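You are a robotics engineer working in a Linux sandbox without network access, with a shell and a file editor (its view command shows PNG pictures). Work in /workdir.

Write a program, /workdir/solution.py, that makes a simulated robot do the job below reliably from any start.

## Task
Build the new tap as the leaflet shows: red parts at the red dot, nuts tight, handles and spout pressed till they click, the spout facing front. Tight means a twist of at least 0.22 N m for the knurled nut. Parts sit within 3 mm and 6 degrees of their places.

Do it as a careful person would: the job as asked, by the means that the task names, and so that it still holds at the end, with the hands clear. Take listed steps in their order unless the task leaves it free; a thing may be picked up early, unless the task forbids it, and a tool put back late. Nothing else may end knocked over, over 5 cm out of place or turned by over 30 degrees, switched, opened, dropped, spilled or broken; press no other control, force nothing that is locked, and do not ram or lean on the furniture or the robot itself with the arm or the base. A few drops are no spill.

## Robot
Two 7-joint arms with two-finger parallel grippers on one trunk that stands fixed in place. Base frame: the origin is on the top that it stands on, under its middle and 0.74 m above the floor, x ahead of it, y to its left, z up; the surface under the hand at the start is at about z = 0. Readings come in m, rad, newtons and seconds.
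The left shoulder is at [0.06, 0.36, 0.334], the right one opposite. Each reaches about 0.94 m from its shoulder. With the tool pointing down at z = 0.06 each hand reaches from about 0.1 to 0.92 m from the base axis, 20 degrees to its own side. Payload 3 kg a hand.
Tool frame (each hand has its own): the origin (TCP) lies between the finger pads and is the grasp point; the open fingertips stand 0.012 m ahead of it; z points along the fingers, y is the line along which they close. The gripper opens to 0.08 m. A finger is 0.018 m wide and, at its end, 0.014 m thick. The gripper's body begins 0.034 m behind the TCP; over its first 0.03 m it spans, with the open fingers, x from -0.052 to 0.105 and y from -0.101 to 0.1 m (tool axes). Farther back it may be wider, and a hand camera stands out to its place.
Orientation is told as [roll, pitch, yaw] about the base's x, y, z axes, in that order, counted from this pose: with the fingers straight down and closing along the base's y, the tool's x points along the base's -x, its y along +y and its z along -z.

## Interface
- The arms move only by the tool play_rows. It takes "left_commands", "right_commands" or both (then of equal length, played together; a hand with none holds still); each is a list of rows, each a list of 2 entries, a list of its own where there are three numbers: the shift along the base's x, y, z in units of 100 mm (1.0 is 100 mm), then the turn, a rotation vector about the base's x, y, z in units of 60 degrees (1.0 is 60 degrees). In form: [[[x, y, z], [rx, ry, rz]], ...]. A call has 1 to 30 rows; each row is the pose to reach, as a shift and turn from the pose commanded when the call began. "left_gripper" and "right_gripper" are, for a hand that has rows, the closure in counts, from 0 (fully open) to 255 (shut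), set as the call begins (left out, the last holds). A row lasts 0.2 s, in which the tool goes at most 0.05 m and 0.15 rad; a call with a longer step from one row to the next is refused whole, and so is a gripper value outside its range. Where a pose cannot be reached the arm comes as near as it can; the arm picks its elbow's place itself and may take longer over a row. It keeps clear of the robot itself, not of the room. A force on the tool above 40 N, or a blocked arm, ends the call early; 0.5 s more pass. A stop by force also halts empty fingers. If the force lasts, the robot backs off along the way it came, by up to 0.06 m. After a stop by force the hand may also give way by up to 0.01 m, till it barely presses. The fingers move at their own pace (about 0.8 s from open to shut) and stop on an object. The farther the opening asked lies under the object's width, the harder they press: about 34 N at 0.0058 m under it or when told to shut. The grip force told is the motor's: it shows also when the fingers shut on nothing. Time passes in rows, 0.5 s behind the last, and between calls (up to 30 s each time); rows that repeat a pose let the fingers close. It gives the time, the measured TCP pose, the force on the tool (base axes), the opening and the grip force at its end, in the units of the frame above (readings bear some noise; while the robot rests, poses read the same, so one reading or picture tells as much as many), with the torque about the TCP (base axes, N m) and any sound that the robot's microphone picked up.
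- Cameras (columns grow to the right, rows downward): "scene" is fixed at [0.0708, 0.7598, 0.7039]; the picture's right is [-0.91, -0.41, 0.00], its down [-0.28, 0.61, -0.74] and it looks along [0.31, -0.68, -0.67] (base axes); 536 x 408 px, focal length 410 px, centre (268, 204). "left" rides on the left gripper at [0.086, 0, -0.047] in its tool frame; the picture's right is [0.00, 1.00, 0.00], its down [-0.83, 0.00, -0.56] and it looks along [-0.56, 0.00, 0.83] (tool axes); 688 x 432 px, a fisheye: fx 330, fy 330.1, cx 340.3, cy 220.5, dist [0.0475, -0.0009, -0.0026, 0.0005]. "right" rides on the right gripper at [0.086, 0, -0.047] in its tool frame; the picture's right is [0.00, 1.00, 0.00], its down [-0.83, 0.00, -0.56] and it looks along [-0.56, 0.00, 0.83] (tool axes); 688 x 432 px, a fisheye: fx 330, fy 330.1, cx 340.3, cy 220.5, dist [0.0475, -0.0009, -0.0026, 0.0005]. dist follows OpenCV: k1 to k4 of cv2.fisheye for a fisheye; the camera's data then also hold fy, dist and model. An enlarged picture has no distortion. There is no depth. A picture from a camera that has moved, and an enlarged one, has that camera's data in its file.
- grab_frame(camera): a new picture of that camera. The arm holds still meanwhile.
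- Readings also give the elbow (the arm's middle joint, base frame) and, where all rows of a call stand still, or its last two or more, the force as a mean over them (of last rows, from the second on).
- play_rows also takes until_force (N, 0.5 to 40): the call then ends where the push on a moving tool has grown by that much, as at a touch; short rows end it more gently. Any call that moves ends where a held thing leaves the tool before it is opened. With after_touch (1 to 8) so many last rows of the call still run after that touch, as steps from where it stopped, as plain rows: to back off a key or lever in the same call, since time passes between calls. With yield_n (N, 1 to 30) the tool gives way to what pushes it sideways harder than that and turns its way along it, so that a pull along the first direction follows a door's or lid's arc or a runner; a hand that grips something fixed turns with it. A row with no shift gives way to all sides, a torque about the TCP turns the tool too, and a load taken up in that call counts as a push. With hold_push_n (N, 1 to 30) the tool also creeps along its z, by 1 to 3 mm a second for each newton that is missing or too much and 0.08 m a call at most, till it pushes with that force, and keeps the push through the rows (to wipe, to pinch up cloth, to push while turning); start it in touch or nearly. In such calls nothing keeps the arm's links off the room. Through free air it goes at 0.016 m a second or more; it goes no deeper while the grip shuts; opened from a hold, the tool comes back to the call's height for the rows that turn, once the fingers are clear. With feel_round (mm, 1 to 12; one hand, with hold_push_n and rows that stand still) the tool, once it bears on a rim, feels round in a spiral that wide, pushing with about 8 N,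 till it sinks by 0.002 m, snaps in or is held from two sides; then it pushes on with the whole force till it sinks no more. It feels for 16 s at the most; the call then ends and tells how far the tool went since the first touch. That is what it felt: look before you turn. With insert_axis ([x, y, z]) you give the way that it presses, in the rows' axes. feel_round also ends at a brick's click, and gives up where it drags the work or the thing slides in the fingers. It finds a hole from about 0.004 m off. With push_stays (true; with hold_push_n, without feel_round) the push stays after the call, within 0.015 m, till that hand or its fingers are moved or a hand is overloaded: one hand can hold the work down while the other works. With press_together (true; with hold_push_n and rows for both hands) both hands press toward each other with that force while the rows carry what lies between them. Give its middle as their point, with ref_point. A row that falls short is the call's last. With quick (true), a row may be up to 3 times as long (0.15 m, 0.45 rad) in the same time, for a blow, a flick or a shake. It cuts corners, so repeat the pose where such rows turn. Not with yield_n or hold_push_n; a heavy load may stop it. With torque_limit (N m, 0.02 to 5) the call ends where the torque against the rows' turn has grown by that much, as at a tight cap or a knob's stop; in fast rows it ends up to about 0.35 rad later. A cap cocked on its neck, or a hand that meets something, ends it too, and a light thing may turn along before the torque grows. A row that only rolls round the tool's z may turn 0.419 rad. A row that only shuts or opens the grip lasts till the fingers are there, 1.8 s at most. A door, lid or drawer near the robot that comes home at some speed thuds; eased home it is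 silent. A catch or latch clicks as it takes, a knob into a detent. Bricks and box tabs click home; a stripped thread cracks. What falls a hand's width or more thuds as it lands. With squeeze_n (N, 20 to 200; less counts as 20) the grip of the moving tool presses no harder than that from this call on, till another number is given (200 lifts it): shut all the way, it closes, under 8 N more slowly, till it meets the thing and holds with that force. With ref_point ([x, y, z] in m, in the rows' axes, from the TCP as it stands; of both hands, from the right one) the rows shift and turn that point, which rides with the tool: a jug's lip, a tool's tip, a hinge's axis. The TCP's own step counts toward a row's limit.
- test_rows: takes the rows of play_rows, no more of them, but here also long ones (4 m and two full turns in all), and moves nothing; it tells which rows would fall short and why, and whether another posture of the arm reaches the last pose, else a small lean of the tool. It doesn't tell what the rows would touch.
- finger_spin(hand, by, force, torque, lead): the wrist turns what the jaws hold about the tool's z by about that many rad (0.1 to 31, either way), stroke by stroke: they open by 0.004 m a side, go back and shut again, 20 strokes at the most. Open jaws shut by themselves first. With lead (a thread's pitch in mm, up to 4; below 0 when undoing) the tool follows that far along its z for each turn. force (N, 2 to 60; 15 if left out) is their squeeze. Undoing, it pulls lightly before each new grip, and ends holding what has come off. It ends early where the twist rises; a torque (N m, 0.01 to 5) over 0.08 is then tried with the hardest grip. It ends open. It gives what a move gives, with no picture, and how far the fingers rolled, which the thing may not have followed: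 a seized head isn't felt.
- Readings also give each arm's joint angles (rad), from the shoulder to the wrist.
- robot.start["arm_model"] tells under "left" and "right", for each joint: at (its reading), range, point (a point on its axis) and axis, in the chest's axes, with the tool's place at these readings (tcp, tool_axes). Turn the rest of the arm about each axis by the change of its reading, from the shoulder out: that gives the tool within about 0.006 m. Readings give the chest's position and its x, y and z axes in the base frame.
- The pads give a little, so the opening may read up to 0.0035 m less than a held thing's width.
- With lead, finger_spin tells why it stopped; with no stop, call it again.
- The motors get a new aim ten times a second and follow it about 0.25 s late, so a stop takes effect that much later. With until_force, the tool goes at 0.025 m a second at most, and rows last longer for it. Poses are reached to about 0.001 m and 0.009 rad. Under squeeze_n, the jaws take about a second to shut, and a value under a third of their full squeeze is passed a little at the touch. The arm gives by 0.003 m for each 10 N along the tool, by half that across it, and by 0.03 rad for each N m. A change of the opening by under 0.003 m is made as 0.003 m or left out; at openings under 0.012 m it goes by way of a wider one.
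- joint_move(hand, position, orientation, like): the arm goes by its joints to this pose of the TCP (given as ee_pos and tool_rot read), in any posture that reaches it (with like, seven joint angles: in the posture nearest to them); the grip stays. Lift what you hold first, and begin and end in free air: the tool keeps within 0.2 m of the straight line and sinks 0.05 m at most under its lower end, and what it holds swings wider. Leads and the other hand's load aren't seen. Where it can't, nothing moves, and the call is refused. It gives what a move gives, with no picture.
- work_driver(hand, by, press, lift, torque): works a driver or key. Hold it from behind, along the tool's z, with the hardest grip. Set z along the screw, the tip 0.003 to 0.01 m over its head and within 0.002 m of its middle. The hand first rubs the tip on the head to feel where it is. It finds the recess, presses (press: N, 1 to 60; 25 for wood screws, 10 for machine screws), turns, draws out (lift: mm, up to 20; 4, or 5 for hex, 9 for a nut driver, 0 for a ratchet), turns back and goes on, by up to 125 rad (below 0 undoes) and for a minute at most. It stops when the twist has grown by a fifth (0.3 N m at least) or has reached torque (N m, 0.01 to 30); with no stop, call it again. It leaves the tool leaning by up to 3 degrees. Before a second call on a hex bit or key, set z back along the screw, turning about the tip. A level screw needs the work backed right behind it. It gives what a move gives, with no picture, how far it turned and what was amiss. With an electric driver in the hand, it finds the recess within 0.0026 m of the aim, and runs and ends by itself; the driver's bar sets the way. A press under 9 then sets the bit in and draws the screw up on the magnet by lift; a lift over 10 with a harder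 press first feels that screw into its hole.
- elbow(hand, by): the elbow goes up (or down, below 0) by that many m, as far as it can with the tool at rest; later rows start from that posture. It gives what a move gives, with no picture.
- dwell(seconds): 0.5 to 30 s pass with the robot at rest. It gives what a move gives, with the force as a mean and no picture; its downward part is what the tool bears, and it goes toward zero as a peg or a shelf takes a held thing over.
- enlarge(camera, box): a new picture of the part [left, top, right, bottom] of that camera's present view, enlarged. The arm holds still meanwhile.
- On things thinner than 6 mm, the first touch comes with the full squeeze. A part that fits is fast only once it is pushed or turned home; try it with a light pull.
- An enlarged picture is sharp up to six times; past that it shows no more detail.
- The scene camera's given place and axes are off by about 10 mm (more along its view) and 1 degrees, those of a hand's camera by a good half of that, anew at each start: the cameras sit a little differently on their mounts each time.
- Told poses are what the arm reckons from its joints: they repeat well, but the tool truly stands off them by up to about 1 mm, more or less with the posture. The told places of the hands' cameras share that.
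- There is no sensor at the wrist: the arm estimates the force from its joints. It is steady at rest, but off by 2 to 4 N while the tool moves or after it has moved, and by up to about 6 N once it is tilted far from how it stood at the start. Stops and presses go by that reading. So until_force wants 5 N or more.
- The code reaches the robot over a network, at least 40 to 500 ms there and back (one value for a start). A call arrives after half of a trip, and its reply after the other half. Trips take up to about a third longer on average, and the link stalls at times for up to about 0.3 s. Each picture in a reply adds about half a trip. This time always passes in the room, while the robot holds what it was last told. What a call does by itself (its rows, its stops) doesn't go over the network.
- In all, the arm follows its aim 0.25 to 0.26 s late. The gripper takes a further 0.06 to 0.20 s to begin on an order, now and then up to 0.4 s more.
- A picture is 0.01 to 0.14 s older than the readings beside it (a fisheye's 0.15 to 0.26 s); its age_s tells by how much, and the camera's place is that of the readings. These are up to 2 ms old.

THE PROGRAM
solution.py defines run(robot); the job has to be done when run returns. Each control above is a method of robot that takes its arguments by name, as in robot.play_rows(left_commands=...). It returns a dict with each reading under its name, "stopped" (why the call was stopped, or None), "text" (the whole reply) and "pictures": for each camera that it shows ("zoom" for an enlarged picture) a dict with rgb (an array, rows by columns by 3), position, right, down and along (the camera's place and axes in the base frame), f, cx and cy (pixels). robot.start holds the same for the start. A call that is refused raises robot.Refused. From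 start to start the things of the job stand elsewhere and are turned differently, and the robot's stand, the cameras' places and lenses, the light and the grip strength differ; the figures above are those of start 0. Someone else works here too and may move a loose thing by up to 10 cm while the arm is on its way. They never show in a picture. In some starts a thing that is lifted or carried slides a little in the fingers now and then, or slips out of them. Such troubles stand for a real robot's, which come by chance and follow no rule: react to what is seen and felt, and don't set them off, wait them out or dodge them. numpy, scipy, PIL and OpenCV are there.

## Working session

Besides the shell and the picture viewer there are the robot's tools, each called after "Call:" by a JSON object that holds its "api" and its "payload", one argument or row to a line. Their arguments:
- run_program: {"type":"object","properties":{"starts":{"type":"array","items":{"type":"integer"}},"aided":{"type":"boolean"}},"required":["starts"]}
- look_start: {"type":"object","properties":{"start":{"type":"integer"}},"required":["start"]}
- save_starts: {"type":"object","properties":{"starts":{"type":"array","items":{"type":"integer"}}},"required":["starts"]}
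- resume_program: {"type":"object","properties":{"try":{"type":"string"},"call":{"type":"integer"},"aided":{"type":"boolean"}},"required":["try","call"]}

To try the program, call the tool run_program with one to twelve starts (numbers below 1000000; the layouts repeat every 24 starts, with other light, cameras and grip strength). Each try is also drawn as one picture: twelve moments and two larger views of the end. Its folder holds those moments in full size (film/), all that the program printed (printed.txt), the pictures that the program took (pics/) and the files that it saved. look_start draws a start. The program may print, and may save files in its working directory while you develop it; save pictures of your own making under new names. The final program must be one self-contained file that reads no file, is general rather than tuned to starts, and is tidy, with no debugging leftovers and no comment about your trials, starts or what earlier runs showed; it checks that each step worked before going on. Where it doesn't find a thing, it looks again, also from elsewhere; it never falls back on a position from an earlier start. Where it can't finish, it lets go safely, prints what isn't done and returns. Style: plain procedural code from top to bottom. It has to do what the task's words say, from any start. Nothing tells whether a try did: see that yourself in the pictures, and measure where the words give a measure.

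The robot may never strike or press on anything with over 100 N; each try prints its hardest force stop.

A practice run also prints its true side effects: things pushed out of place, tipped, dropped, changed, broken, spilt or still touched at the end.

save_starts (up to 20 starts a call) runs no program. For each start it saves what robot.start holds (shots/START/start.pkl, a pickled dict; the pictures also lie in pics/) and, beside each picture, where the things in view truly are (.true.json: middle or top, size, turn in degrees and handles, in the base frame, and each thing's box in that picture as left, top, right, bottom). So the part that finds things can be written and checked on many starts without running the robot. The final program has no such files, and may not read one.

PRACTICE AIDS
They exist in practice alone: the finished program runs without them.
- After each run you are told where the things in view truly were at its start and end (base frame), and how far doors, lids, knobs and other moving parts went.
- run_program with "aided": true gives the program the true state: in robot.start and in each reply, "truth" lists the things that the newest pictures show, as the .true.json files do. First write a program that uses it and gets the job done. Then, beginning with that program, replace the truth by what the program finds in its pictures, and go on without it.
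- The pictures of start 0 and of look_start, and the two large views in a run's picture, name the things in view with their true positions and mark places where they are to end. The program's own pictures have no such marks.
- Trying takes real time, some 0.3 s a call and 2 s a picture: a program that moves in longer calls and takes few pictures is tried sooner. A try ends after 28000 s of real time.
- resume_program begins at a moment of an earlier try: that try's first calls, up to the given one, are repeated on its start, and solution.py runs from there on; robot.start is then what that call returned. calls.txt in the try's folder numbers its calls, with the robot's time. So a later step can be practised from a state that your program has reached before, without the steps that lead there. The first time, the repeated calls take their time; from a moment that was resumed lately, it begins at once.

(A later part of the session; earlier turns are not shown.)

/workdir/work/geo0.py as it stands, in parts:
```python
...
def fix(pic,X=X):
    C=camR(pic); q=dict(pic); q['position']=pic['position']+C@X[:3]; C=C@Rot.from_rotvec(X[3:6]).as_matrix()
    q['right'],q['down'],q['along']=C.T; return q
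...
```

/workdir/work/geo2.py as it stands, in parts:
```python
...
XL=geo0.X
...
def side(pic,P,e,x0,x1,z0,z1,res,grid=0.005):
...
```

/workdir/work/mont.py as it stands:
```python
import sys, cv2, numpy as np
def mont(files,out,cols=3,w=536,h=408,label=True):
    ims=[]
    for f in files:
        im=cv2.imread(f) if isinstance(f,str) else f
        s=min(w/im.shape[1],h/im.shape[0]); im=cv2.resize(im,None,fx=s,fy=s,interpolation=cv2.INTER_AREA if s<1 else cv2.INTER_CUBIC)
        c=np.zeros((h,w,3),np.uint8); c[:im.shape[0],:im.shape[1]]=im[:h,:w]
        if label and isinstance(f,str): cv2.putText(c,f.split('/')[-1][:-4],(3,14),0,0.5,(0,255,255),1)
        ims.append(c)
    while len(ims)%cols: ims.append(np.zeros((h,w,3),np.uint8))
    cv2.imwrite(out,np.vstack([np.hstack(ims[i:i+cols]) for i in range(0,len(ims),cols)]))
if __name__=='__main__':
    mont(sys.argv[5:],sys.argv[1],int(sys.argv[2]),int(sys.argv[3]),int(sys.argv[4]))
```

```bash
cd /workdir; sed -e "s/'truth'.*//" runs/012_start3/printed.txt | cut -c1-600 | head -12; cat > work/geo3.py <<'E'
import sys; sys.path.insert(0,'work')
from geo2 import *
from mont import mont
D3=pickle.load(open('runs/012_start3/data.pkl','rb'))
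ims=[]
for d in D3:
    if d['tag']=='handz':
        pic=fix(d['pic'],XL); p,R=d['o']; q=dict(pic); q['position']=pic['position']-[0,0,p[2]]
        ims.append(side(q,p[:2],np.array([1.,0,0]),-0.16,0.16,-0.03,0.3,0.0005,0.02))
mont(ims,'work/m.png',2,641,661)
mont([d['pic']['rgb'][:,:,::-1] for d in D3 if d['tag'] in('leaf','pole')],'work/m2.png',3,688,432)
E
python3 work/geo3.py
```

```text
 right t 2.0 p [0.4197, -0.2202, 0.2497] rot [0.0, -0.002, -0.002] F [-0.1, -0.4, -0.8] T [0.18, -0.03, -0.11] w 0.08 gf 0.1 q [0.159, -0.384, 0.218, 2.697, 0.11, 0.824, 0.288]
 left t 9.4 p [0.4188, 0.1808, 0.3293] rot [0.004, -0.953, -1.571] F [-0.4, 2.4, 0.9] T [0.06, 0.06, 0.18] w 0.08 gf 0.0 q [1.141, -0.846, -0.958, 2.784, 0.41, 0.649, -1.592]
 left t 19.8 p [0.5502, 0.4001, 0.1996] rot [-0.003, -0.796, -1.571] F [-0.2, 1.8, -0.4] T [0.01, -0.01, 0.25] w 0.08 gf 0.1 q [1.55, -0.667, -1.817, 2.295, 0.155, 0.902, -1.934]
 left t 25.4 p [0.3494, 0.1495, 0.3001] rot [-0.007, -0.506, -2.808] F [-1.8, 3.3, -0.3] T [-0.25, 0.05, 0.3] w 0.08 gf 0.0 q [1.356, -0.503, -0.848, 2.496, 0.037, 1.304, -2.194]
 left t 31.2 p [0.1502, 0.1204, 0.2489] rot [0.0, -0.005, -1.572] F [-0.7, 0.7, 1.8] T [0.0, -0.13, 0.22] w 0.08 gf 0.0 q [1.635, -1.007, -0.508, 3.033, -0.478, 1.096, 0.003]
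{'stopped': None, 'text': "left hand would fall short: row 2 (row 2: the arm would meet the robot's body; short by 0.276 m and 0.0 rad; no clear posture reaches the last pose from here)", 'left hand would fall short': "row 2 (row 2: the arm would meet the robot's body; short by 0.276 m and 0.0 rad; no clear posture reaches the last pose from here)", 
{'stopped': None, 'text': 'every row is in reach', 'every row is in reach': '', 
 left t 37.3 p [0.3995, 0.2001, 0.3504] rot [-0.003, -0.003, 0.0] F [0.4, 1.9, 0.7] T [-0.08, 0.26, 0.04] w 0.08 gf 0.1 q [0.421, -0.555, 0.017, 2.566, 0.01, 1.126, 0.431]
 left t 39.3 p [0.4002, 0.2001, 0.3504] rot [-0.002, 0.004, 0.002] F [-0.3, 1.6, 1.6] T [-0.18, 0.08, 0.18] w 0.08 gf 0.0 q [1.056, -0.646, -0.548, 2.546, -0.34, 1.189, 0.738]
 left t 41.2 p [0.3996, 0.2, 0.3501] rot [0.0, -0.005, 0.0] F [-1.0, 0.9, 0.6] T [-0.07, -0.17, 0.17] w 0.08 gf 0.0 q [0.424, -0.553, 0.014, 2.566, 0.007, 1.126, 0.433]
 left t 46.2 p [0.3995, 0.1997, 0.35] rot [0.0, 0.0, -2.998] F [-2.0, 1.0, 1.4] T [0.05, -0.15, 0.08] w 0.08 gf 0.0 q [0.457, -0.552, -0.014, 2.564, -0.009, 1.129, -2.55]
 left t 50.5 p [0.3496, 0.3603, 0.75] rot [0.0, 0.0, 0.0] F [-0.2, 0.5, 1.0] T [0.08, -0.04, 0.03] w 0.08 gf 0.0 q [-0.014, -0.412, 0.007, 1.323, 0.003, 2.231, -0.005]
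```

View /workdir/work/m.png

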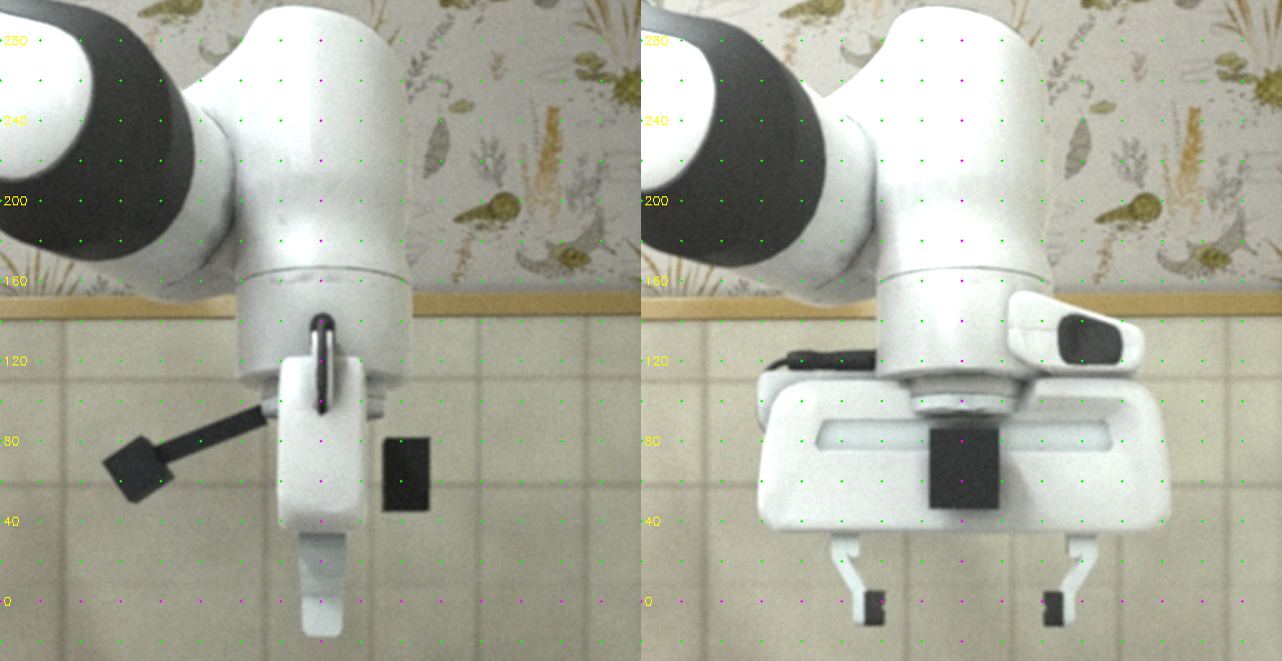

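View /workdir/work/m2.png

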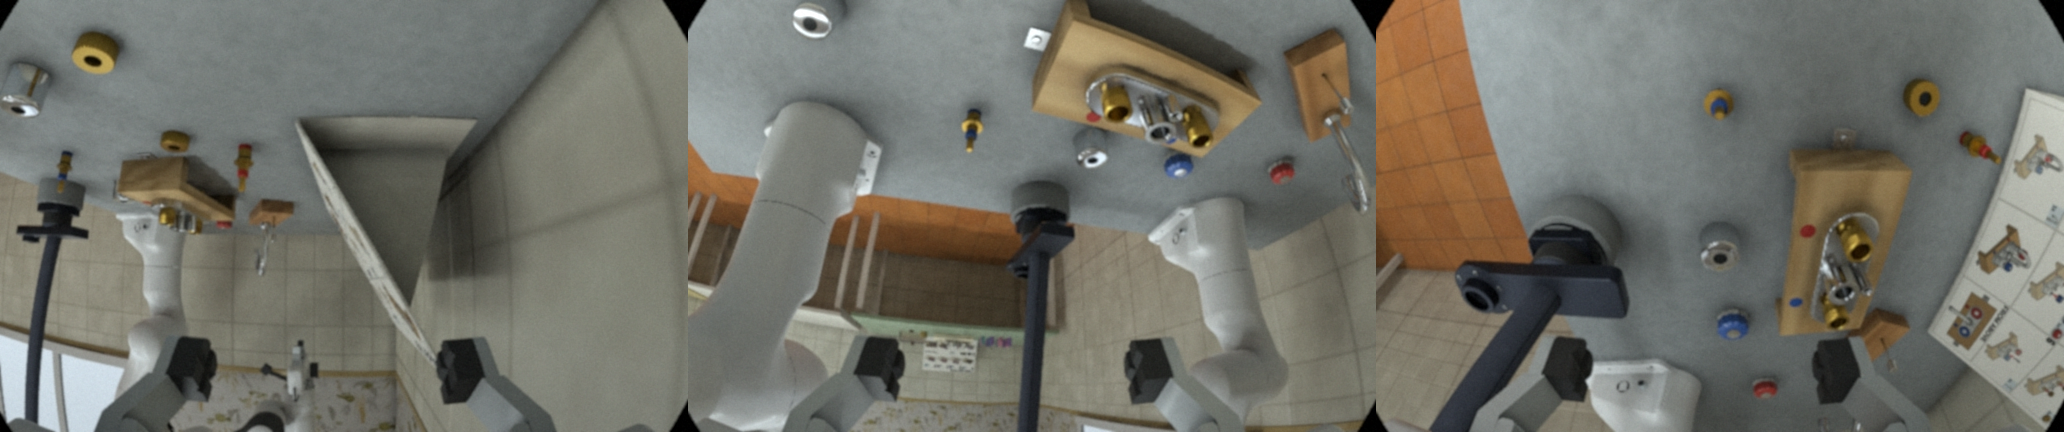

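```bash
mkdir -p /workdir/src; cd /workdir; cat > src/a_head.py <<'E'
"""Builds the tap of the leaflet: valves, nuts, shrouds, handles, lift rod, spout.

All lengths are in metres and all angles in radians. The dict `w` holds what is known of the
world: the last readings, the camera mounts, the tap body, the loose things and the progress.
"""
import cv2
import numpy as np
from scipy.optimize import least_squares
from scipy.spatial.transform import Rotation

HANDS = ("left", "right")
OTHER = {"left": "right", "right": "left"}
UP = np.array([0.0, 0.0, 1.0])
TOOL_DOWN = np.diag([-1.0, 1.0, -1.0])
E
cat > src/b_kin.py <<'E'


# ---------------------------------------------------------------------------------------------
# Geometry and kinematics
# ---------------------------------------------------------------------------------------------

def unit(v):
    return v / (np.linalg.norm(v, axis=-1, keepdims=True) + 1e-12)


def about(axis, angle):
    """Rotation matrices about the x (0), y (1) or z (2) axis, for one angle or an array."""
    angle = np.asarray(angle, float)
    i, j = (axis + 1) % 3, (axis + 2) % 3
    m = np.zeros(angle.shape + (3, 3))
    m[..., axis, axis] = 1.0
    m[..., i, i] = m[..., j, j] = np.cos(angle)
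    m[..., j, i] = np.sin(angle)
    m[..., i, j] = -np.sin(angle)
    return m


def tool_rotation(yaw, lean=0.0):
    """Fingers down, leant about the line along which they close, then turned about the vertical."""
    return about(2, yaw) @ about(1, lean) @ TOOL_DOWN


def turn_onto(a, b):
    """The smallest rotation that takes the direction a to the direction b."""
    axis = np.cross(a, b)
    return Rotation.from_rotvec(unit(axis) * np.arctan2(np.linalg.norm(axis), a @ b)).as_matrix()


def wrap(angle):
    return (angle + np.pi) % (2 * np.pi) - np.pi


def at_height(point, z):
    return np.array([point[0], point[1], z])


def read_arm_models(start):
    arms = {}
    for hand in HANDS:
        model = start["arm_model"][hand]
        mirror = np.sign(model["axis"][0][2])
        arms[hand] = {"shoulder": np.array(model["point"][0]) + start["chest position"],
                      "signs": np.array([mirror, 1, mirror, 1, mirror, 1, mirror]),
                      "range": np.array(model["range"])}
    return arms


def arm_frames(arm, q):
    """Link axes, elbow, wrist and tool pose for one posture or an array of postures."""
    q = np.asarray(q) * arm["signs"]
    shoulder = about(2, q[..., 0]) @ about(1, q[..., 1])
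    upper = shoulder @ about(2, q[..., 2])
    fore = upper @ about(1, q[..., 3])
    flange = fore @ about(2, q[..., 4]) @ about(1, q[..., 5])
    elbow = arm["shoulder"] + upper @ [0.0825, 0.0, 0.316]
    wrist = elbow + fore @ [-0.0825, 0.0, 0.384]
    return {"shoulder": shoulder, "upper": upper, "fore": fore, "flange": flange, "elbow": elbow,
            "wrist": wrist, "p": wrist + flange @ [-0.088, 0.0, 0.207], "R": flange @ about(2, q[..., 6])}


def arm_postures(arm, p, R):
    """Postures that reach the tool pose, the last joint stepped through its range."""
    last = np.arange(*arm["range"][6], 0.025) * arm["signs"][6]
    flange = R @ about(2, -last)
    back = arm["shoulder"] - (p - flange @ [-0.088, 0.0, 0.207])
    upper, fore = np.hypot(0.0825, 0.316), np.hypot(0.0825, 0.384)
    with np.errstate(invalid="ignore"):
        bend = np.arccos(((back ** 2).sum(1) - upper ** 2 - fore ** 2) / (2 * upper * fore))
        bend += np.arctan2(0.0825, 0.316) + np.arctan2(0.0825, 0.384)
        in_fore = -(about(1, -bend) @ [0.0825, 0.0, 0.316]) - [-0.0825, 0.0, 0.384]
        in_flange = np.einsum("nji,nj->ni", flange, back)
        spread = np.arccos(in_fore[:, 2] / np.hypot(in_flange[:, 0], in_flange[:, 2]))
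    found = []
    for side in (1, -1):
        q6 = (side * spread - np.arctan2(in_flange[:, 0], in_flange[:, 2]) + 1.5) % (2 * np.pi) - 1.5
        turned = np.einsum("nij,nj->ni", about(1, q6), in_flange)
        q5 = wrap(np.arctan2(0.0, in_fore[:, 0]) - np.arctan2(turned[:, 1], turned[:, 0]))
        m = flange @ about(1, -q6) @ about(2, -q5) @ about(1, -bend)
        for flip in (1, -1):
            found.append(np.stack([np.arctan2(flip * m[:, 1, 2], flip * m[:, 0, 2]),
                                   flip * np.arccos(np.clip(m[:, 2, 2], -1, 1)),
                                   np.arctan2(flip * m[:, 2, 1], -flip * m[:, 2, 0]),
                                   bend, q5, q6, last], 1))
    q = np.concatenate(found) * arm["signs"]
    return q[joint_room(arm, q) > 0.02]


def joint_room(arm, q):
    return np.minimum(q - arm["range"][:, 0], arm["range"][:, 1] - q).min(-1)


def awkwardness(arm, q):
    """Low for an upright elbow and joints that are far from their ends."""
    room = np.minimum(q - arm["range"][:, 0], arm["range"][:, 1] - q)
    cramped = (np.clip(1 - room / [0.4, 0.4, 0.4, 0.2, 0.4, 0.3, 0.4], 0, 1) ** 2).sum(-1)
    stretched = np.clip(1.1 - q[..., 3], 0, 1)
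    return 0.3 * q[..., 2] ** 2 + 0.3 * q[..., 4] ** 2 + 2 * cramped + 2 * stretched


def follow(arm, q, p, R, steps=4):
    """Postures along the straight way to a nearby tool pose, or None where it is out of reach."""
    begin = arm_frames(arm, q)
    turn = Rotation.from_matrix(R @ begin["R"].T).as_rotvec()
    way = []
    for share in np.arange(1, steps + 1) / steps:
        options = arm_postures(arm, begin["p"] + share * (p - begin["p"]),
                               Rotation.from_rotvec(share * turn).as_matrix() @ begin["R"])
        if len(options) == 0:
            return None
        change = np.linalg.norm(options - q, axis=1)
        if change.min() > 0.9:
            return None
        q = options[change.argmin()]
        way.append(q)
    return np.array(way)
E
cat > work/t_kin.py <<'E'
exec(open('src/a_head.py').read()+open('src/b_kin.py').read())
import pickle,time
for s in (0,1,6,9):
    d=pickle.load(open(f'shots/{s}/start.pkl','rb')); arms=read_arm_models(d)
    for h in HANDS:
        q=np.array(d[h+'_joint angles']); f=arm_frames(arms[h],q)
        t=time.time(); Q=arm_postures(arms[h],f['p'],f['R']); t=time.time()-t; F=arm_frames(arms[h],Q)
        print(h,np.round(f['p']-d[h+'_ee_pos'],4),np.abs(f['R']-TOOL_DOWN).max().round(4),np.round(f['elbow']-d[h+'_elbow'],4),len(Q),np.abs(F['p']-f['p']).max(),np.abs(F['R']-f['R']).max(),np.linalg.norm(Q-q,axis=1).min().round(3),np.round(Q[awkwardness(arms[h],Q).argmin()],2),round(t,4))
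E
python3 work/t_kin.py
cat > work/geo4.py <<'E'
import sys; sys.path.insert(0,'work')
from geo2 import *
from mont import mont
D3=pickle.load(open('runs/012_start3/data.pkl','rb'))
ps=[fix(d['pic'],XL) for d in D3 if d['tag'] in('leaf','pole')]
st=pickle.load(open('shots/3/start.pkl','rb'))['pictures']['scene']
a=side(ps[2],[0,0],np.array([1.,0,0]),-0.16,0.12,-0.02,0.26,0.0006,0.02)
b=side(ps[1],[0,0],np.array([1.,0,0]),-0.16,0.12,-0.02,0.26,0.0006,0.02)
c=side(ps[0],[0.617-0.011,0.204],np.array([0.9986,0.052,0]),-0.14,0.14,-0.01,0.27,0.0006,0.02)
mont([a,b,c],'work/m.png',3,467,467)
E
python3 work/geo4.py
```

```text
left [ 0.0002 -0.0005  0.0005] 0.0008 [-0.0003 -0.0003 -0.0001] 149 3.3306690738754696e-16 6.114900252818245e-16 0.054 [-0.01 -0.39 -0.02  2.48 -0.01  1.05 -0.02] 0.0016
right [ 0.0006 -0.0003  0.0005] 0.0012 [ 0.0005 -0.0003  0.0001] 139 1.1102230246251565e-15 1.9420229313560355e-15 0.048 [ 0.61 -0.13 -0.09  2.16 -0.01  1.11  0.53] 0.0011
left [-0.0008 -0.     -0.0002] 0.0019 [-0.0005 -0.0003  0.0002] 72 5.551115123125783e-16 4.439265795241898e-16 0.041 [ 0.75  0.4   0.    1.57 -0.    1.18  0.75] 0.0013
right [ 0.0001  0.0002 -0.0003] 0.0018 [ 0.0004 -0.0004  0.0002] 137 3.3306690738754696e-16 6.854326134453359e-16 0.026 [-0.54 -0.57 -0.01  2.67 -0.01  1.04 -0.55] 0.001
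left [0.0005 0.0009 0.0006] 0.001 [-0.0005  0.0002 -0.0003] 108 6.661338147750939e-16 1.2553976955209656e-15 0.101 [ 0.67  0.18  0.03  1.88 -0.01  1.09  0.7 ] 0.0014
right [-0.0003  0.0004 -0.0001] 0.0016 [-0.0007 -0.0002  0.0004] 126 2.7755575615628914e-16 4.479652326166983e-16 0.028 [-0.47 -0.84  0.01  2.9   0.01  1.09 -0.47] 0.0009
left [-0.0001 -0.0005  0.0006] 0.0012 [-0.0003 -0.0003  0.0001] 111 4.440892098500626e-16 7.598088824778415e-16 0.128 [0.55 0.14 0.01 1.84 0.   1.16 0.55] 0.0012
right [-0.0002 -0.0004 -0.0005] 0.0014 [-0.0002  0.0001 -0.0003] 147 5.551115123125783e-16 7.123750374316007e-16 0.039 [-0.15 -0.33  0.04  2.45  0.01  1.02 -0.12] 0.0009
```

View /workdir/work/m.png

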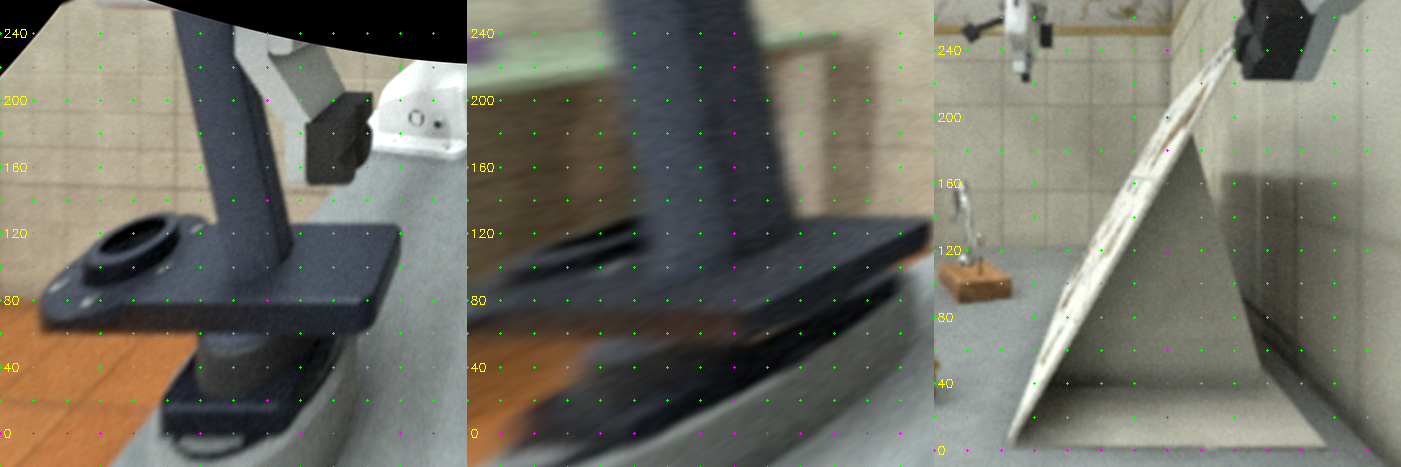

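```bash
cd /workdir && ls -la . src work runs && cat src/a_head.py src/b_kin.py
```

```text
.:
total 40
drwxr-xr-x  8 agent agent 4096 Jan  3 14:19 .
drwxr-xr-x 22 root  root  4096 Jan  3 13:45 ..
drwxr-xr-x  2 agent agent 4096 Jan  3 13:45 pics
drwxr-xr-x 12 agent agent 4096 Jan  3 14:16 runs
drwxr-xr-x 26 agent agent 4096 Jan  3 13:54 shots
-rw-r--r--  1 agent agent 5525 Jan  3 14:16 solution.py
drwxr-xr-x  2 agent agent 4096 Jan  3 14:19 src
drwxr-xr-x  3 agent agent 4096 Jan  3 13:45 start0
drwxr-xr-x  2 agent agent 4096 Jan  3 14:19 work

runs:
total 48
drwxr-xr-x 12 agent agent 4096 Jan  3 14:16 .
drwxr-xr-x  8 agent agent 4096 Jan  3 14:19 ..
drwxr-xr-x  3 agent agent 4096 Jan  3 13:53 002_start1
drwxr-xr-x  4 agent agent 4096 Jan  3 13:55 004_start3
drwxr-xr-x  4 agent agent 4096 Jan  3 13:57 005_start3
drwxr-xr-x  4 agent agent 4096 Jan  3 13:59 006_start3
drwxr-xr-x  4 agent agent 4096 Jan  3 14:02 007_start3
drwxr-xr-x  4 agent agent 4096 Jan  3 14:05 008_start3
drwxr-xr-x  3 agent agent 4096 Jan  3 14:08 009_start3
drwxr-xr-x  3 agent agent 4096 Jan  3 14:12 010_start3
drwxr-xr-x  4 agent agent 4096 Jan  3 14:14 011_start3
drwxr-xr-x  4 agent agent 4096 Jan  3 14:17 012_start3

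src:
total 20
drwxr-xr-x 2 agent agent 4096 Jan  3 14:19 .
drwxr-xr-x 8 agent agent 4096 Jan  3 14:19 ..
-rw-r--r-- 1 agent agent  531 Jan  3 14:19 a_head.py
-rw-r--r-- 1 agent agent 5096 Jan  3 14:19 b_kin.py

work:
total 9780
drwxr-xr-x 2 agent agent    4096 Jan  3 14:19 .
drwxr-xr-x 8 agent agent    4096 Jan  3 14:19 ..
-rw-r--r-- 1 agent agent    2298 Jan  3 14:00 ba0.py
-rw-r--r-- 1 agent agent    2604 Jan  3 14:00 geo0.py
-rw-r--r-- 1 agent agent    1364 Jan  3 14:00 geo1.py
-rw-r--r-- 1 agent agent    2152 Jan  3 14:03 geo2.py
-rw-r--r-- 1 agent agent     494 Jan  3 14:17 geo3.py
-rw-r--r-- 1 agent agent     543 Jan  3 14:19 geo4.py
-rw-r--r-- 1 agent agent    3424 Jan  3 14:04 lib0.py
-rw-r--r-- 1 agent agent  789666 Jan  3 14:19 m.png
-rw-r--r-- 1 agent agent 1258697 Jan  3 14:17 m2.png
-rw-r--r-- 1 agent agent     767 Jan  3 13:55 mont.py
-rw-r--r-- 1 agent agent     667 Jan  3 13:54 sheet.py
-rw-r--r-- 1 agent agent 1983915 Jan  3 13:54 sheet0.png
-rw-r--r-- 1 agent agent 1990452 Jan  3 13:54 sheet1.png
-rw-r--r-- 1 agent agent 1936651 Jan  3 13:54 sheet2.png
-rw-r--r-- 1 agent agent 1997707 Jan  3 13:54 sheet3.png
-rw-r--r-- 1 agent agent     660 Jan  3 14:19 t_kin.py
"""Builds the tap of the leaflet: valves, nuts, shrouds, handles, lift rod, spout.

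All lengths are in metres and all angles in radians. The dict `w` holds what is known of the
world: the last readings, the camera mounts, the tap body, the loose things and the progress.
"""
import cv2
import numpy as np
from scipy.optimize import least_squares
from scipy.spatial.transform import Rotation

HANDS = ("left", "right")
OTHER = {"left": "right", "right": "left"}
UP = np.array([0.0, 0.0, 1.0])
TOOL_DOWN = np.diag([-1.0, 1.0, -1.0])


# ---------------------------------------------------------------------------------------------
# Geometry and kinematics
# ---------------------------------------------------------------------------------------------

def unit(v):
    return v / (np.linalg.norm(v, axis=-1, keepdims=True) + 1e-12)


def about(axis, angle):
    """Rotation matrices about the x (0), y (1) or z (2) axis, for one angle or an array."""
    angle = np.asarray(angle, float)
    i, j = (axis + 1) % 3, (axis + 2) % 3
    m = np.zeros(angle.shape + (3, 3))
    m[..., axis, axis] = 1.0
    m[..., i, i] = m[..., j, j] = np.cos(angle)
    m[..., j, i] = np.sin(angle)
    m[..., i, j] = -np.sin(angle)
    return m


def tool_rotation(yaw, lean=0.0):
    """Fingers down, leant about the line along which they close, then turned about the vertical."""
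    return about(2, yaw) @ about(1, lean) @ TOOL_DOWN


def turn_onto(a, b):
    """The smallest rotation that takes the direction a to the direction b."""
    axis = np.cross(a, b)
    return Rotation.from_rotvec(unit(axis) * np.arctan2(np.linalg.norm(axis), a @ b)).as_matrix()


def wrap(angle):
    return (angle + np.pi) % (2 * np.pi) - np.pi


def at_height(point, z):
    return np.array([point[0], point[1], z])


def read_arm_models(start):
    arms = {}
    for hand in HANDS:
        model = start["arm_model"][hand]
        mirror = np.sign(model["axis"][0][2])
        arms[hand] = {"shoulder": np.array(model["point"][0]) + start["chest position"],
                      "signs": np.array([mirror, 1, mirror, 1, mirror, 1, mirror]),
                      "range": np.array(model["range"])}
    return arms


def arm_frames(arm, q):
    """Link axes, elbow, wrist and tool pose for one posture or an array of postures."""
    q = np.asarray(q) * arm["signs"]
    shoulder = about(2, q[..., 0]) @ about(1, q[..., 1])
    upper = shoulder @ about(2, q[..., 2])
    fore = upper @ about(1, q[..., 3])
    flange = fore @ about(2, q[..., 4]) @ about(1, q[..., 5])
    elbow = arm["shoulder"] + upper @ [0.0825, 0.0, 0.316]
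    wrist = elbow + fore @ [-0.0825, 0.0, 0.384]
    return {"shoulder": shoulder, "upper": upper, "fore": fore, "flange": flange, "elbow": elbow,
            "wrist": wrist, "p": wrist + flange @ [-0.088, 0.0, 0.207], "R": flange @ about(2, q[..., 6])}


def arm_postures(arm, p, R):
    """Postures that reach the tool pose, the last joint stepped through its range."""
    last = np.arange(*arm["range"][6], 0.025) * arm["signs"][6]
    flange = R @ about(2, -last)
    back = arm["shoulder"] - (p - flange @ [-0.088, 0.0, 0.207])
    upper, fore = np.hypot(0.0825, 0.316), np.hypot(0.0825, 0.384)
    with np.errstate(invalid="ignore"):
        bend = np.arccos(((back ** 2).sum(1) - upper ** 2 - fore ** 2) / (2 * upper * fore))
        bend += np.arctan2(0.0825, 0.316) + np.arctan2(0.0825, 0.384)
        in_fore = -(about(1, -bend) @ [0.0825, 0.0, 0.316]) - [-0.0825, 0.0, 0.384]
        in_flange = np.einsum("nji,nj->ni", flange, back)
        spread = np.arccos(in_fore[:, 2] / np.hypot(in_flange[:, 0], in_flange[:, 2]))
    found = []
    for side in (1, -1):
        q6 = (side * spread - np.arctan2(in_flange[:, 0], in_flange[:, 2]) + 1.5) % (2 * np.pi) - 1.5
        turned = np.einsum("nij,nj->ni", about(1, q6), in_flange)
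        q5 = wrap(np.arctan2(0.0, in_fore[:, 0]) - np.arctan2(turned[:, 1], turned[:, 0]))
        m = flange @ about(1, -q6) @ about(2, -q5) @ about(1, -bend)
        for flip in (1, -1):
            found.append(np.stack([np.arctan2(flip * m[:, 1, 2], flip * m[:, 0, 2]),
                                   flip * np.arccos(np.clip(m[:, 2, 2], -1, 1)),
                                   np.arctan2(flip * m[:, 2, 1], -flip * m[:, 2, 0]),
                                   bend, q5, q6, last], 1))
    q = np.concatenate(found) * arm["signs"]
    return q[joint_room(arm, q) > 0.02]


def joint_room(arm, q):
    return np.minimum(q - arm["range"][:, 0], arm["range"][:, 1] - q).min(-1)


def awkwardness(arm, q):
    """Low for an upright elbow and joints that are far from their ends."""
    room = np.minimum(q - arm["range"][:, 0], arm["range"][:, 1] - q)
    cramped = (np.clip(1 - room / [0.4, 0.4, 0.4, 0.2, 0.4, 0.3, 0.4], 0, 1) ** 2).sum(-1)
    stretched = np.clip(1.1 - q[..., 3], 0, 1)
    return 0.3 * q[..., 2] ** 2 + 0.3 * q[..., 4] ** 2 + 2 * cramped + 2 * stretched


def follow(arm, q, p, R, steps=4):
    """Postures along the straight way to a nearby tool pose, or None where it is out of reach."""
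    begin = arm_frames(arm, q)
    turn = Rotation.from_matrix(R @ begin["R"].T).as_rotvec()
    way = []
    for share in np.arange(1, steps + 1) / steps:
        options = arm_postures(arm, begin["p"] + share * (p - begin["p"]),
                               Rotation.from_rotvec(share * turn).as_matrix() @ begin["R"])
        if len(options) == 0:
            return None
        change = np.linalg.norm(options - q, axis=1)
        if change.min() > 0.9:
            return None
        q = options[change.argmin()]
        way.append(q)
    return np.array(way)
```

```bash
cd /workdir && cat work/lib0.py && cat work/ba0.py && cat work/mont.py
```

```text
import numpy as np, cv2, pickle, time
from scipy.spatial.transform import Rotation as Rot
np.set_printoptions(precision=4,suppress=True,linewidth=200)
R0=np.diag([-1.,1.,-1.])
S={}
def upd(r):
    if 'left_ee_pos' in r: S['r']=r
    return r
def pose(h):
    r=S['r']; return np.array(r[h+'_ee_pos']), Rot.from_euler('xyz',r[h+'_tool_rot']).as_matrix()@R0
def down(yaw,pitch=0.0):
    return Rot.from_euler('z',yaw).as_matrix()@Rot.from_euler('y',pitch).as_matrix()@R0
def mkrows(h,p,R,step=0.04,astep=0.13):
    p0,Rc=pose(h); d=np.array(p)-p0; w=Rot.from_matrix(R@Rc.T).as_rotvec()
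    n=int(max(1,np.ceil(np.linalg.norm(d)/step),np.ceil(np.linalg.norm(w)/astep)))
    return [[list(d*10*i/n),list(w*3/np.pi*i/n)] for i in range(1,n+1)]
def move(h,p,R=None,grip=None,step=0.04,hold=0,**kw):
    if R is None: R=pose(h)[1]
    while True:
        rows=mkrows(h,p,R,step)
        last=len(rows)+hold<=30
        rows=(rows+[rows[-1]]*hold) if last else rows[:25]
        a={h+'_commands':rows}
        if grip is not None: a[h+'_gripper']=grip
        r=upd(S['robot'].play_rows(**a,**kw))
        if last or r['stopped']: break
    if r['stopped']: print('STOP',r['stopped'])
    return r
def short(h,tag=''):
    r=S['r']; print(tag,h,'t',r['time_s'],'p',r[h+'_ee_pos'],'rot',r[h+'_tool_rot'],'F',r[h+'_ft_force'],'T',r[h+'_torque'],'w',r[h+'_grip_width'],'gf',r[h+'_gripper_force'],'q',r[h+'_joint angles'])
    for l in r['text'].split('\n'):
        if not l.startswith(('left_','right_','time_s','chest','left joints','right joints')): print('   >>',l)
def project(pic,P):
    P=np.atleast_2d(P)-pic['position']
    x,y,z=P@pic['right'],P@pic['down'],P@pic['along']
    if pic.get('model')=='fisheye':
        r=np.hypot(x,y)+1e-12; t=np.arctan2(r,z); k=pic['dist']
        td=t*(1+k[0]*t**2+k[1]*t**4+k[2]*t**6+k[3]*t**8)
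        return np.stack([pic['cx']+pic['f']*td*x/r,pic['cy']+pic['fy']*td*y/r],1)
    return np.stack([pic['cx']+pic['f']*x/z,pic['cy']+pic['f']*y/z],1)
def grab(h):
    return S['robot'].grab_frame(camera=h)['pictures'][h]
def zoom(h,pic,P,half):
    u,v=project(pic,P)[0]
    box=[int(max(0,u-half*1.59)),int(max(0,v-half)),int(min(688,u+half*1.59)),int(min(432,v+half))]
    return S['robot'].enlarge(camera=h,box=box)['pictures']['zoom']
def truth(name,k=0):
    return [np.array(t['centre']) for t in S['robot'].start['truth'] if t['name']==name][k]
def aim(h,P,dist,yaw,pitch,lift=0.0):
    # put the camera dist from P looking at it
    R=down(yaw,pitch); along=R@np.array([-0.5621,0,0.8271]); c=np.array(P)-dist*along+[0,0,lift]
    return c-R@np.array([0.086,0,-0.047]),R
def tr(*names):
    for t in S['r'].get('truth',[]):
        if any(n in t['name'] for n in names): print('      truth',t['name'],t['centre'],t['yaw'],t['tilt'],t['foot_top_z'],{a:b for a,b in t.items() if a not in ('name','centre','size','yaw','tilt','box','foot_top_z')})
def body(r,b):
    r=np.array(r);b=np.array(b);U=(r-b)/np.linalg.norm(r-b);V=np.array([U[1],-U[0]]);m=(r+b)/2
    return dict(red=m+0.042*V+0.0508*U,blue=m+0.042*V-0.0508*U,hub=m+0.036*V,rod=m+0.062*V,yaw=np.arctan2(V[1],V[0]))
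def at(xy,z): return np.array([xy[0],xy[1],z])
def grip(h,g,n=1,**kw):
    return upd(S['robot'].play_rows(**{h+'_commands':[[[0,0,0],[0,0,0]]]*n,h+'_gripper':g},**kw))
def cnt(w): return int(round(255*(1-w/0.08)))
def inhand(h):
    return S['robot'].enlarge(camera=h,box=[230,200,450,432])['pictures']['zoom']
import pickle,sys,cv2,numpy as np
sys.path.insert(0,'work')
from lib0 import *
from scipy.optimize import least_squares
D=pickle.load(open('runs/006_start3/data.pkl','rb'))
def camR(pic): return np.stack([pic['right'],pic['down'],pic['along']],1)
for d in []:
    print(d['R'].T@(d['pic']['position']-d['p']), (d['R'].T@camR(d['pic'])).T.ravel())
def dot(pic,P,col):
    u,v=project(pic,P)[0]; im=pic['rgb'].astype(float)
    s=im.sum(2)+1
    c=(im[...,0]-im[...,1])/s if col=='r' else (im[...,2]-im[...,0])/s
    m=(c>(0.27 if col=='r' else 0.1)).astype(np.uint8)
    n,lab,st,ce=cv2.connectedComponentsWithStats(m)
    best=None
    for i in range(1,n):
        if st[i,4]>40 and (best is None or np.hypot(*(ce[i]-[u,v]))<np.hypot(*(ce[best]-[u,v]))): best=i
    if best is None or np.hypot(*(ce[best]-[u,v]))>0.12*pic['f']: return None
    cn=max(cv2.findContours((lab==best).astype(np.uint8),0,1)[0],key=len)
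    e=cv2.fitEllipse(cn)
    if abs(np.pi*(e[1][0]+1)*(e[1][1]+1)/4/st[best,4]-1)>0.05: return None
    return ce[best]
def ray(pic,uv):
    x=(uv[0]-pic['cx'])/pic['f']; y=(uv[1]-pic['cy'])/pic.get('fy',pic['f'])
    if pic.get('model')=='fisheye':
        td=np.hypot(x,y); t=td; k=pic['dist']
        for _ in range(8): t=td/(1+k[0]*t**2+k[1]*t**4+k[2]*t**6+k[3]*t**8)
        return np.array([np.sin(t)*x/td,np.sin(t)*y/td,np.cos(t)])
    v=np.array([x,y,1]); return v/np.linalg.norm(v)
obs=[]
for i,d in enumerate(D):
    if d['tag'] in('body','bodyz'):
        for j,(P,c) in enumerate((([0.255,0.04,0.05],'r'),([0.255,-0.06,0.05],'b'))):
            uv=dot(d['pic'],P,c)
            if uv is not None: obs.append((i,j,ray(d['pic'],uv),d['tag']))
def res(x,obs):
    out=[]; dR=Rot.from_rotvec(x[3:6]).as_matrix()
    for i,j,r,_ in obs:
        pic=D[i]['pic']; C=camR(pic); pos=pic['position']+C@x[:3]; C=C@dR
        v=C.T@(x[6+3*j:9+3*j]-pos); out.append((v/v[2]-r/r[2])[:2]*v[2]*1000)
    return np.concatenate(out)
if __name__=='__main__':
  for tag in ('body','bodyz'):
    o=[a for a in obs if a[3]==tag]
    s=least_squares(res,np.r_[np.zeros(6),0.255,0.04,0.05,0.255,-0.06,0.05],args=(o,))
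    print(tag,len(o),s.x,np.sqrt(np.mean(s.fun**2)), np.linalg.norm(s.x[6:9]-s.x[9:]))
    print(np.sqrt(np.diag(np.linalg.inv(s.jac.T@s.jac)))*0.3)
    print(np.round(s.fun,2))
import sys, cv2, numpy as np
def mont(files,out,cols=3,w=536,h=408,label=True):
    ims=[]
    for f in files:
        im=cv2.imread(f) if isinstance(f,str) else f
        s=min(w/im.shape[1],h/im.shape[0]); im=cv2.resize(im,None,fx=s,fy=s,interpolation=cv2.INTER_AREA if s<1 else cv2.INTER_CUBIC)
        c=np.zeros((h,w,3),np.uint8); c[:im.shape[0],:im.shape[1]]=im[:h,:w]
        if label and isinstance(f,str): cv2.putText(c,f.split('/')[-1][:-4],(3,14),0,0.5,(0,255,255),1)
        ims.append(c)
    while len(ims)%cols: ims.append(np.zeros((h,w,3),np.uint8))
    cv2.imwrite(out,np.vstack([np.hstack(ims[i:i+cols]) for i in range(0,len(ims),cols)]))
if __name__=='__main__':
    mont(sys.argv[5:],sys.argv[1],int(sys.argv[2]),int(sys.argv[3]),int(sys.argv[4]))
```

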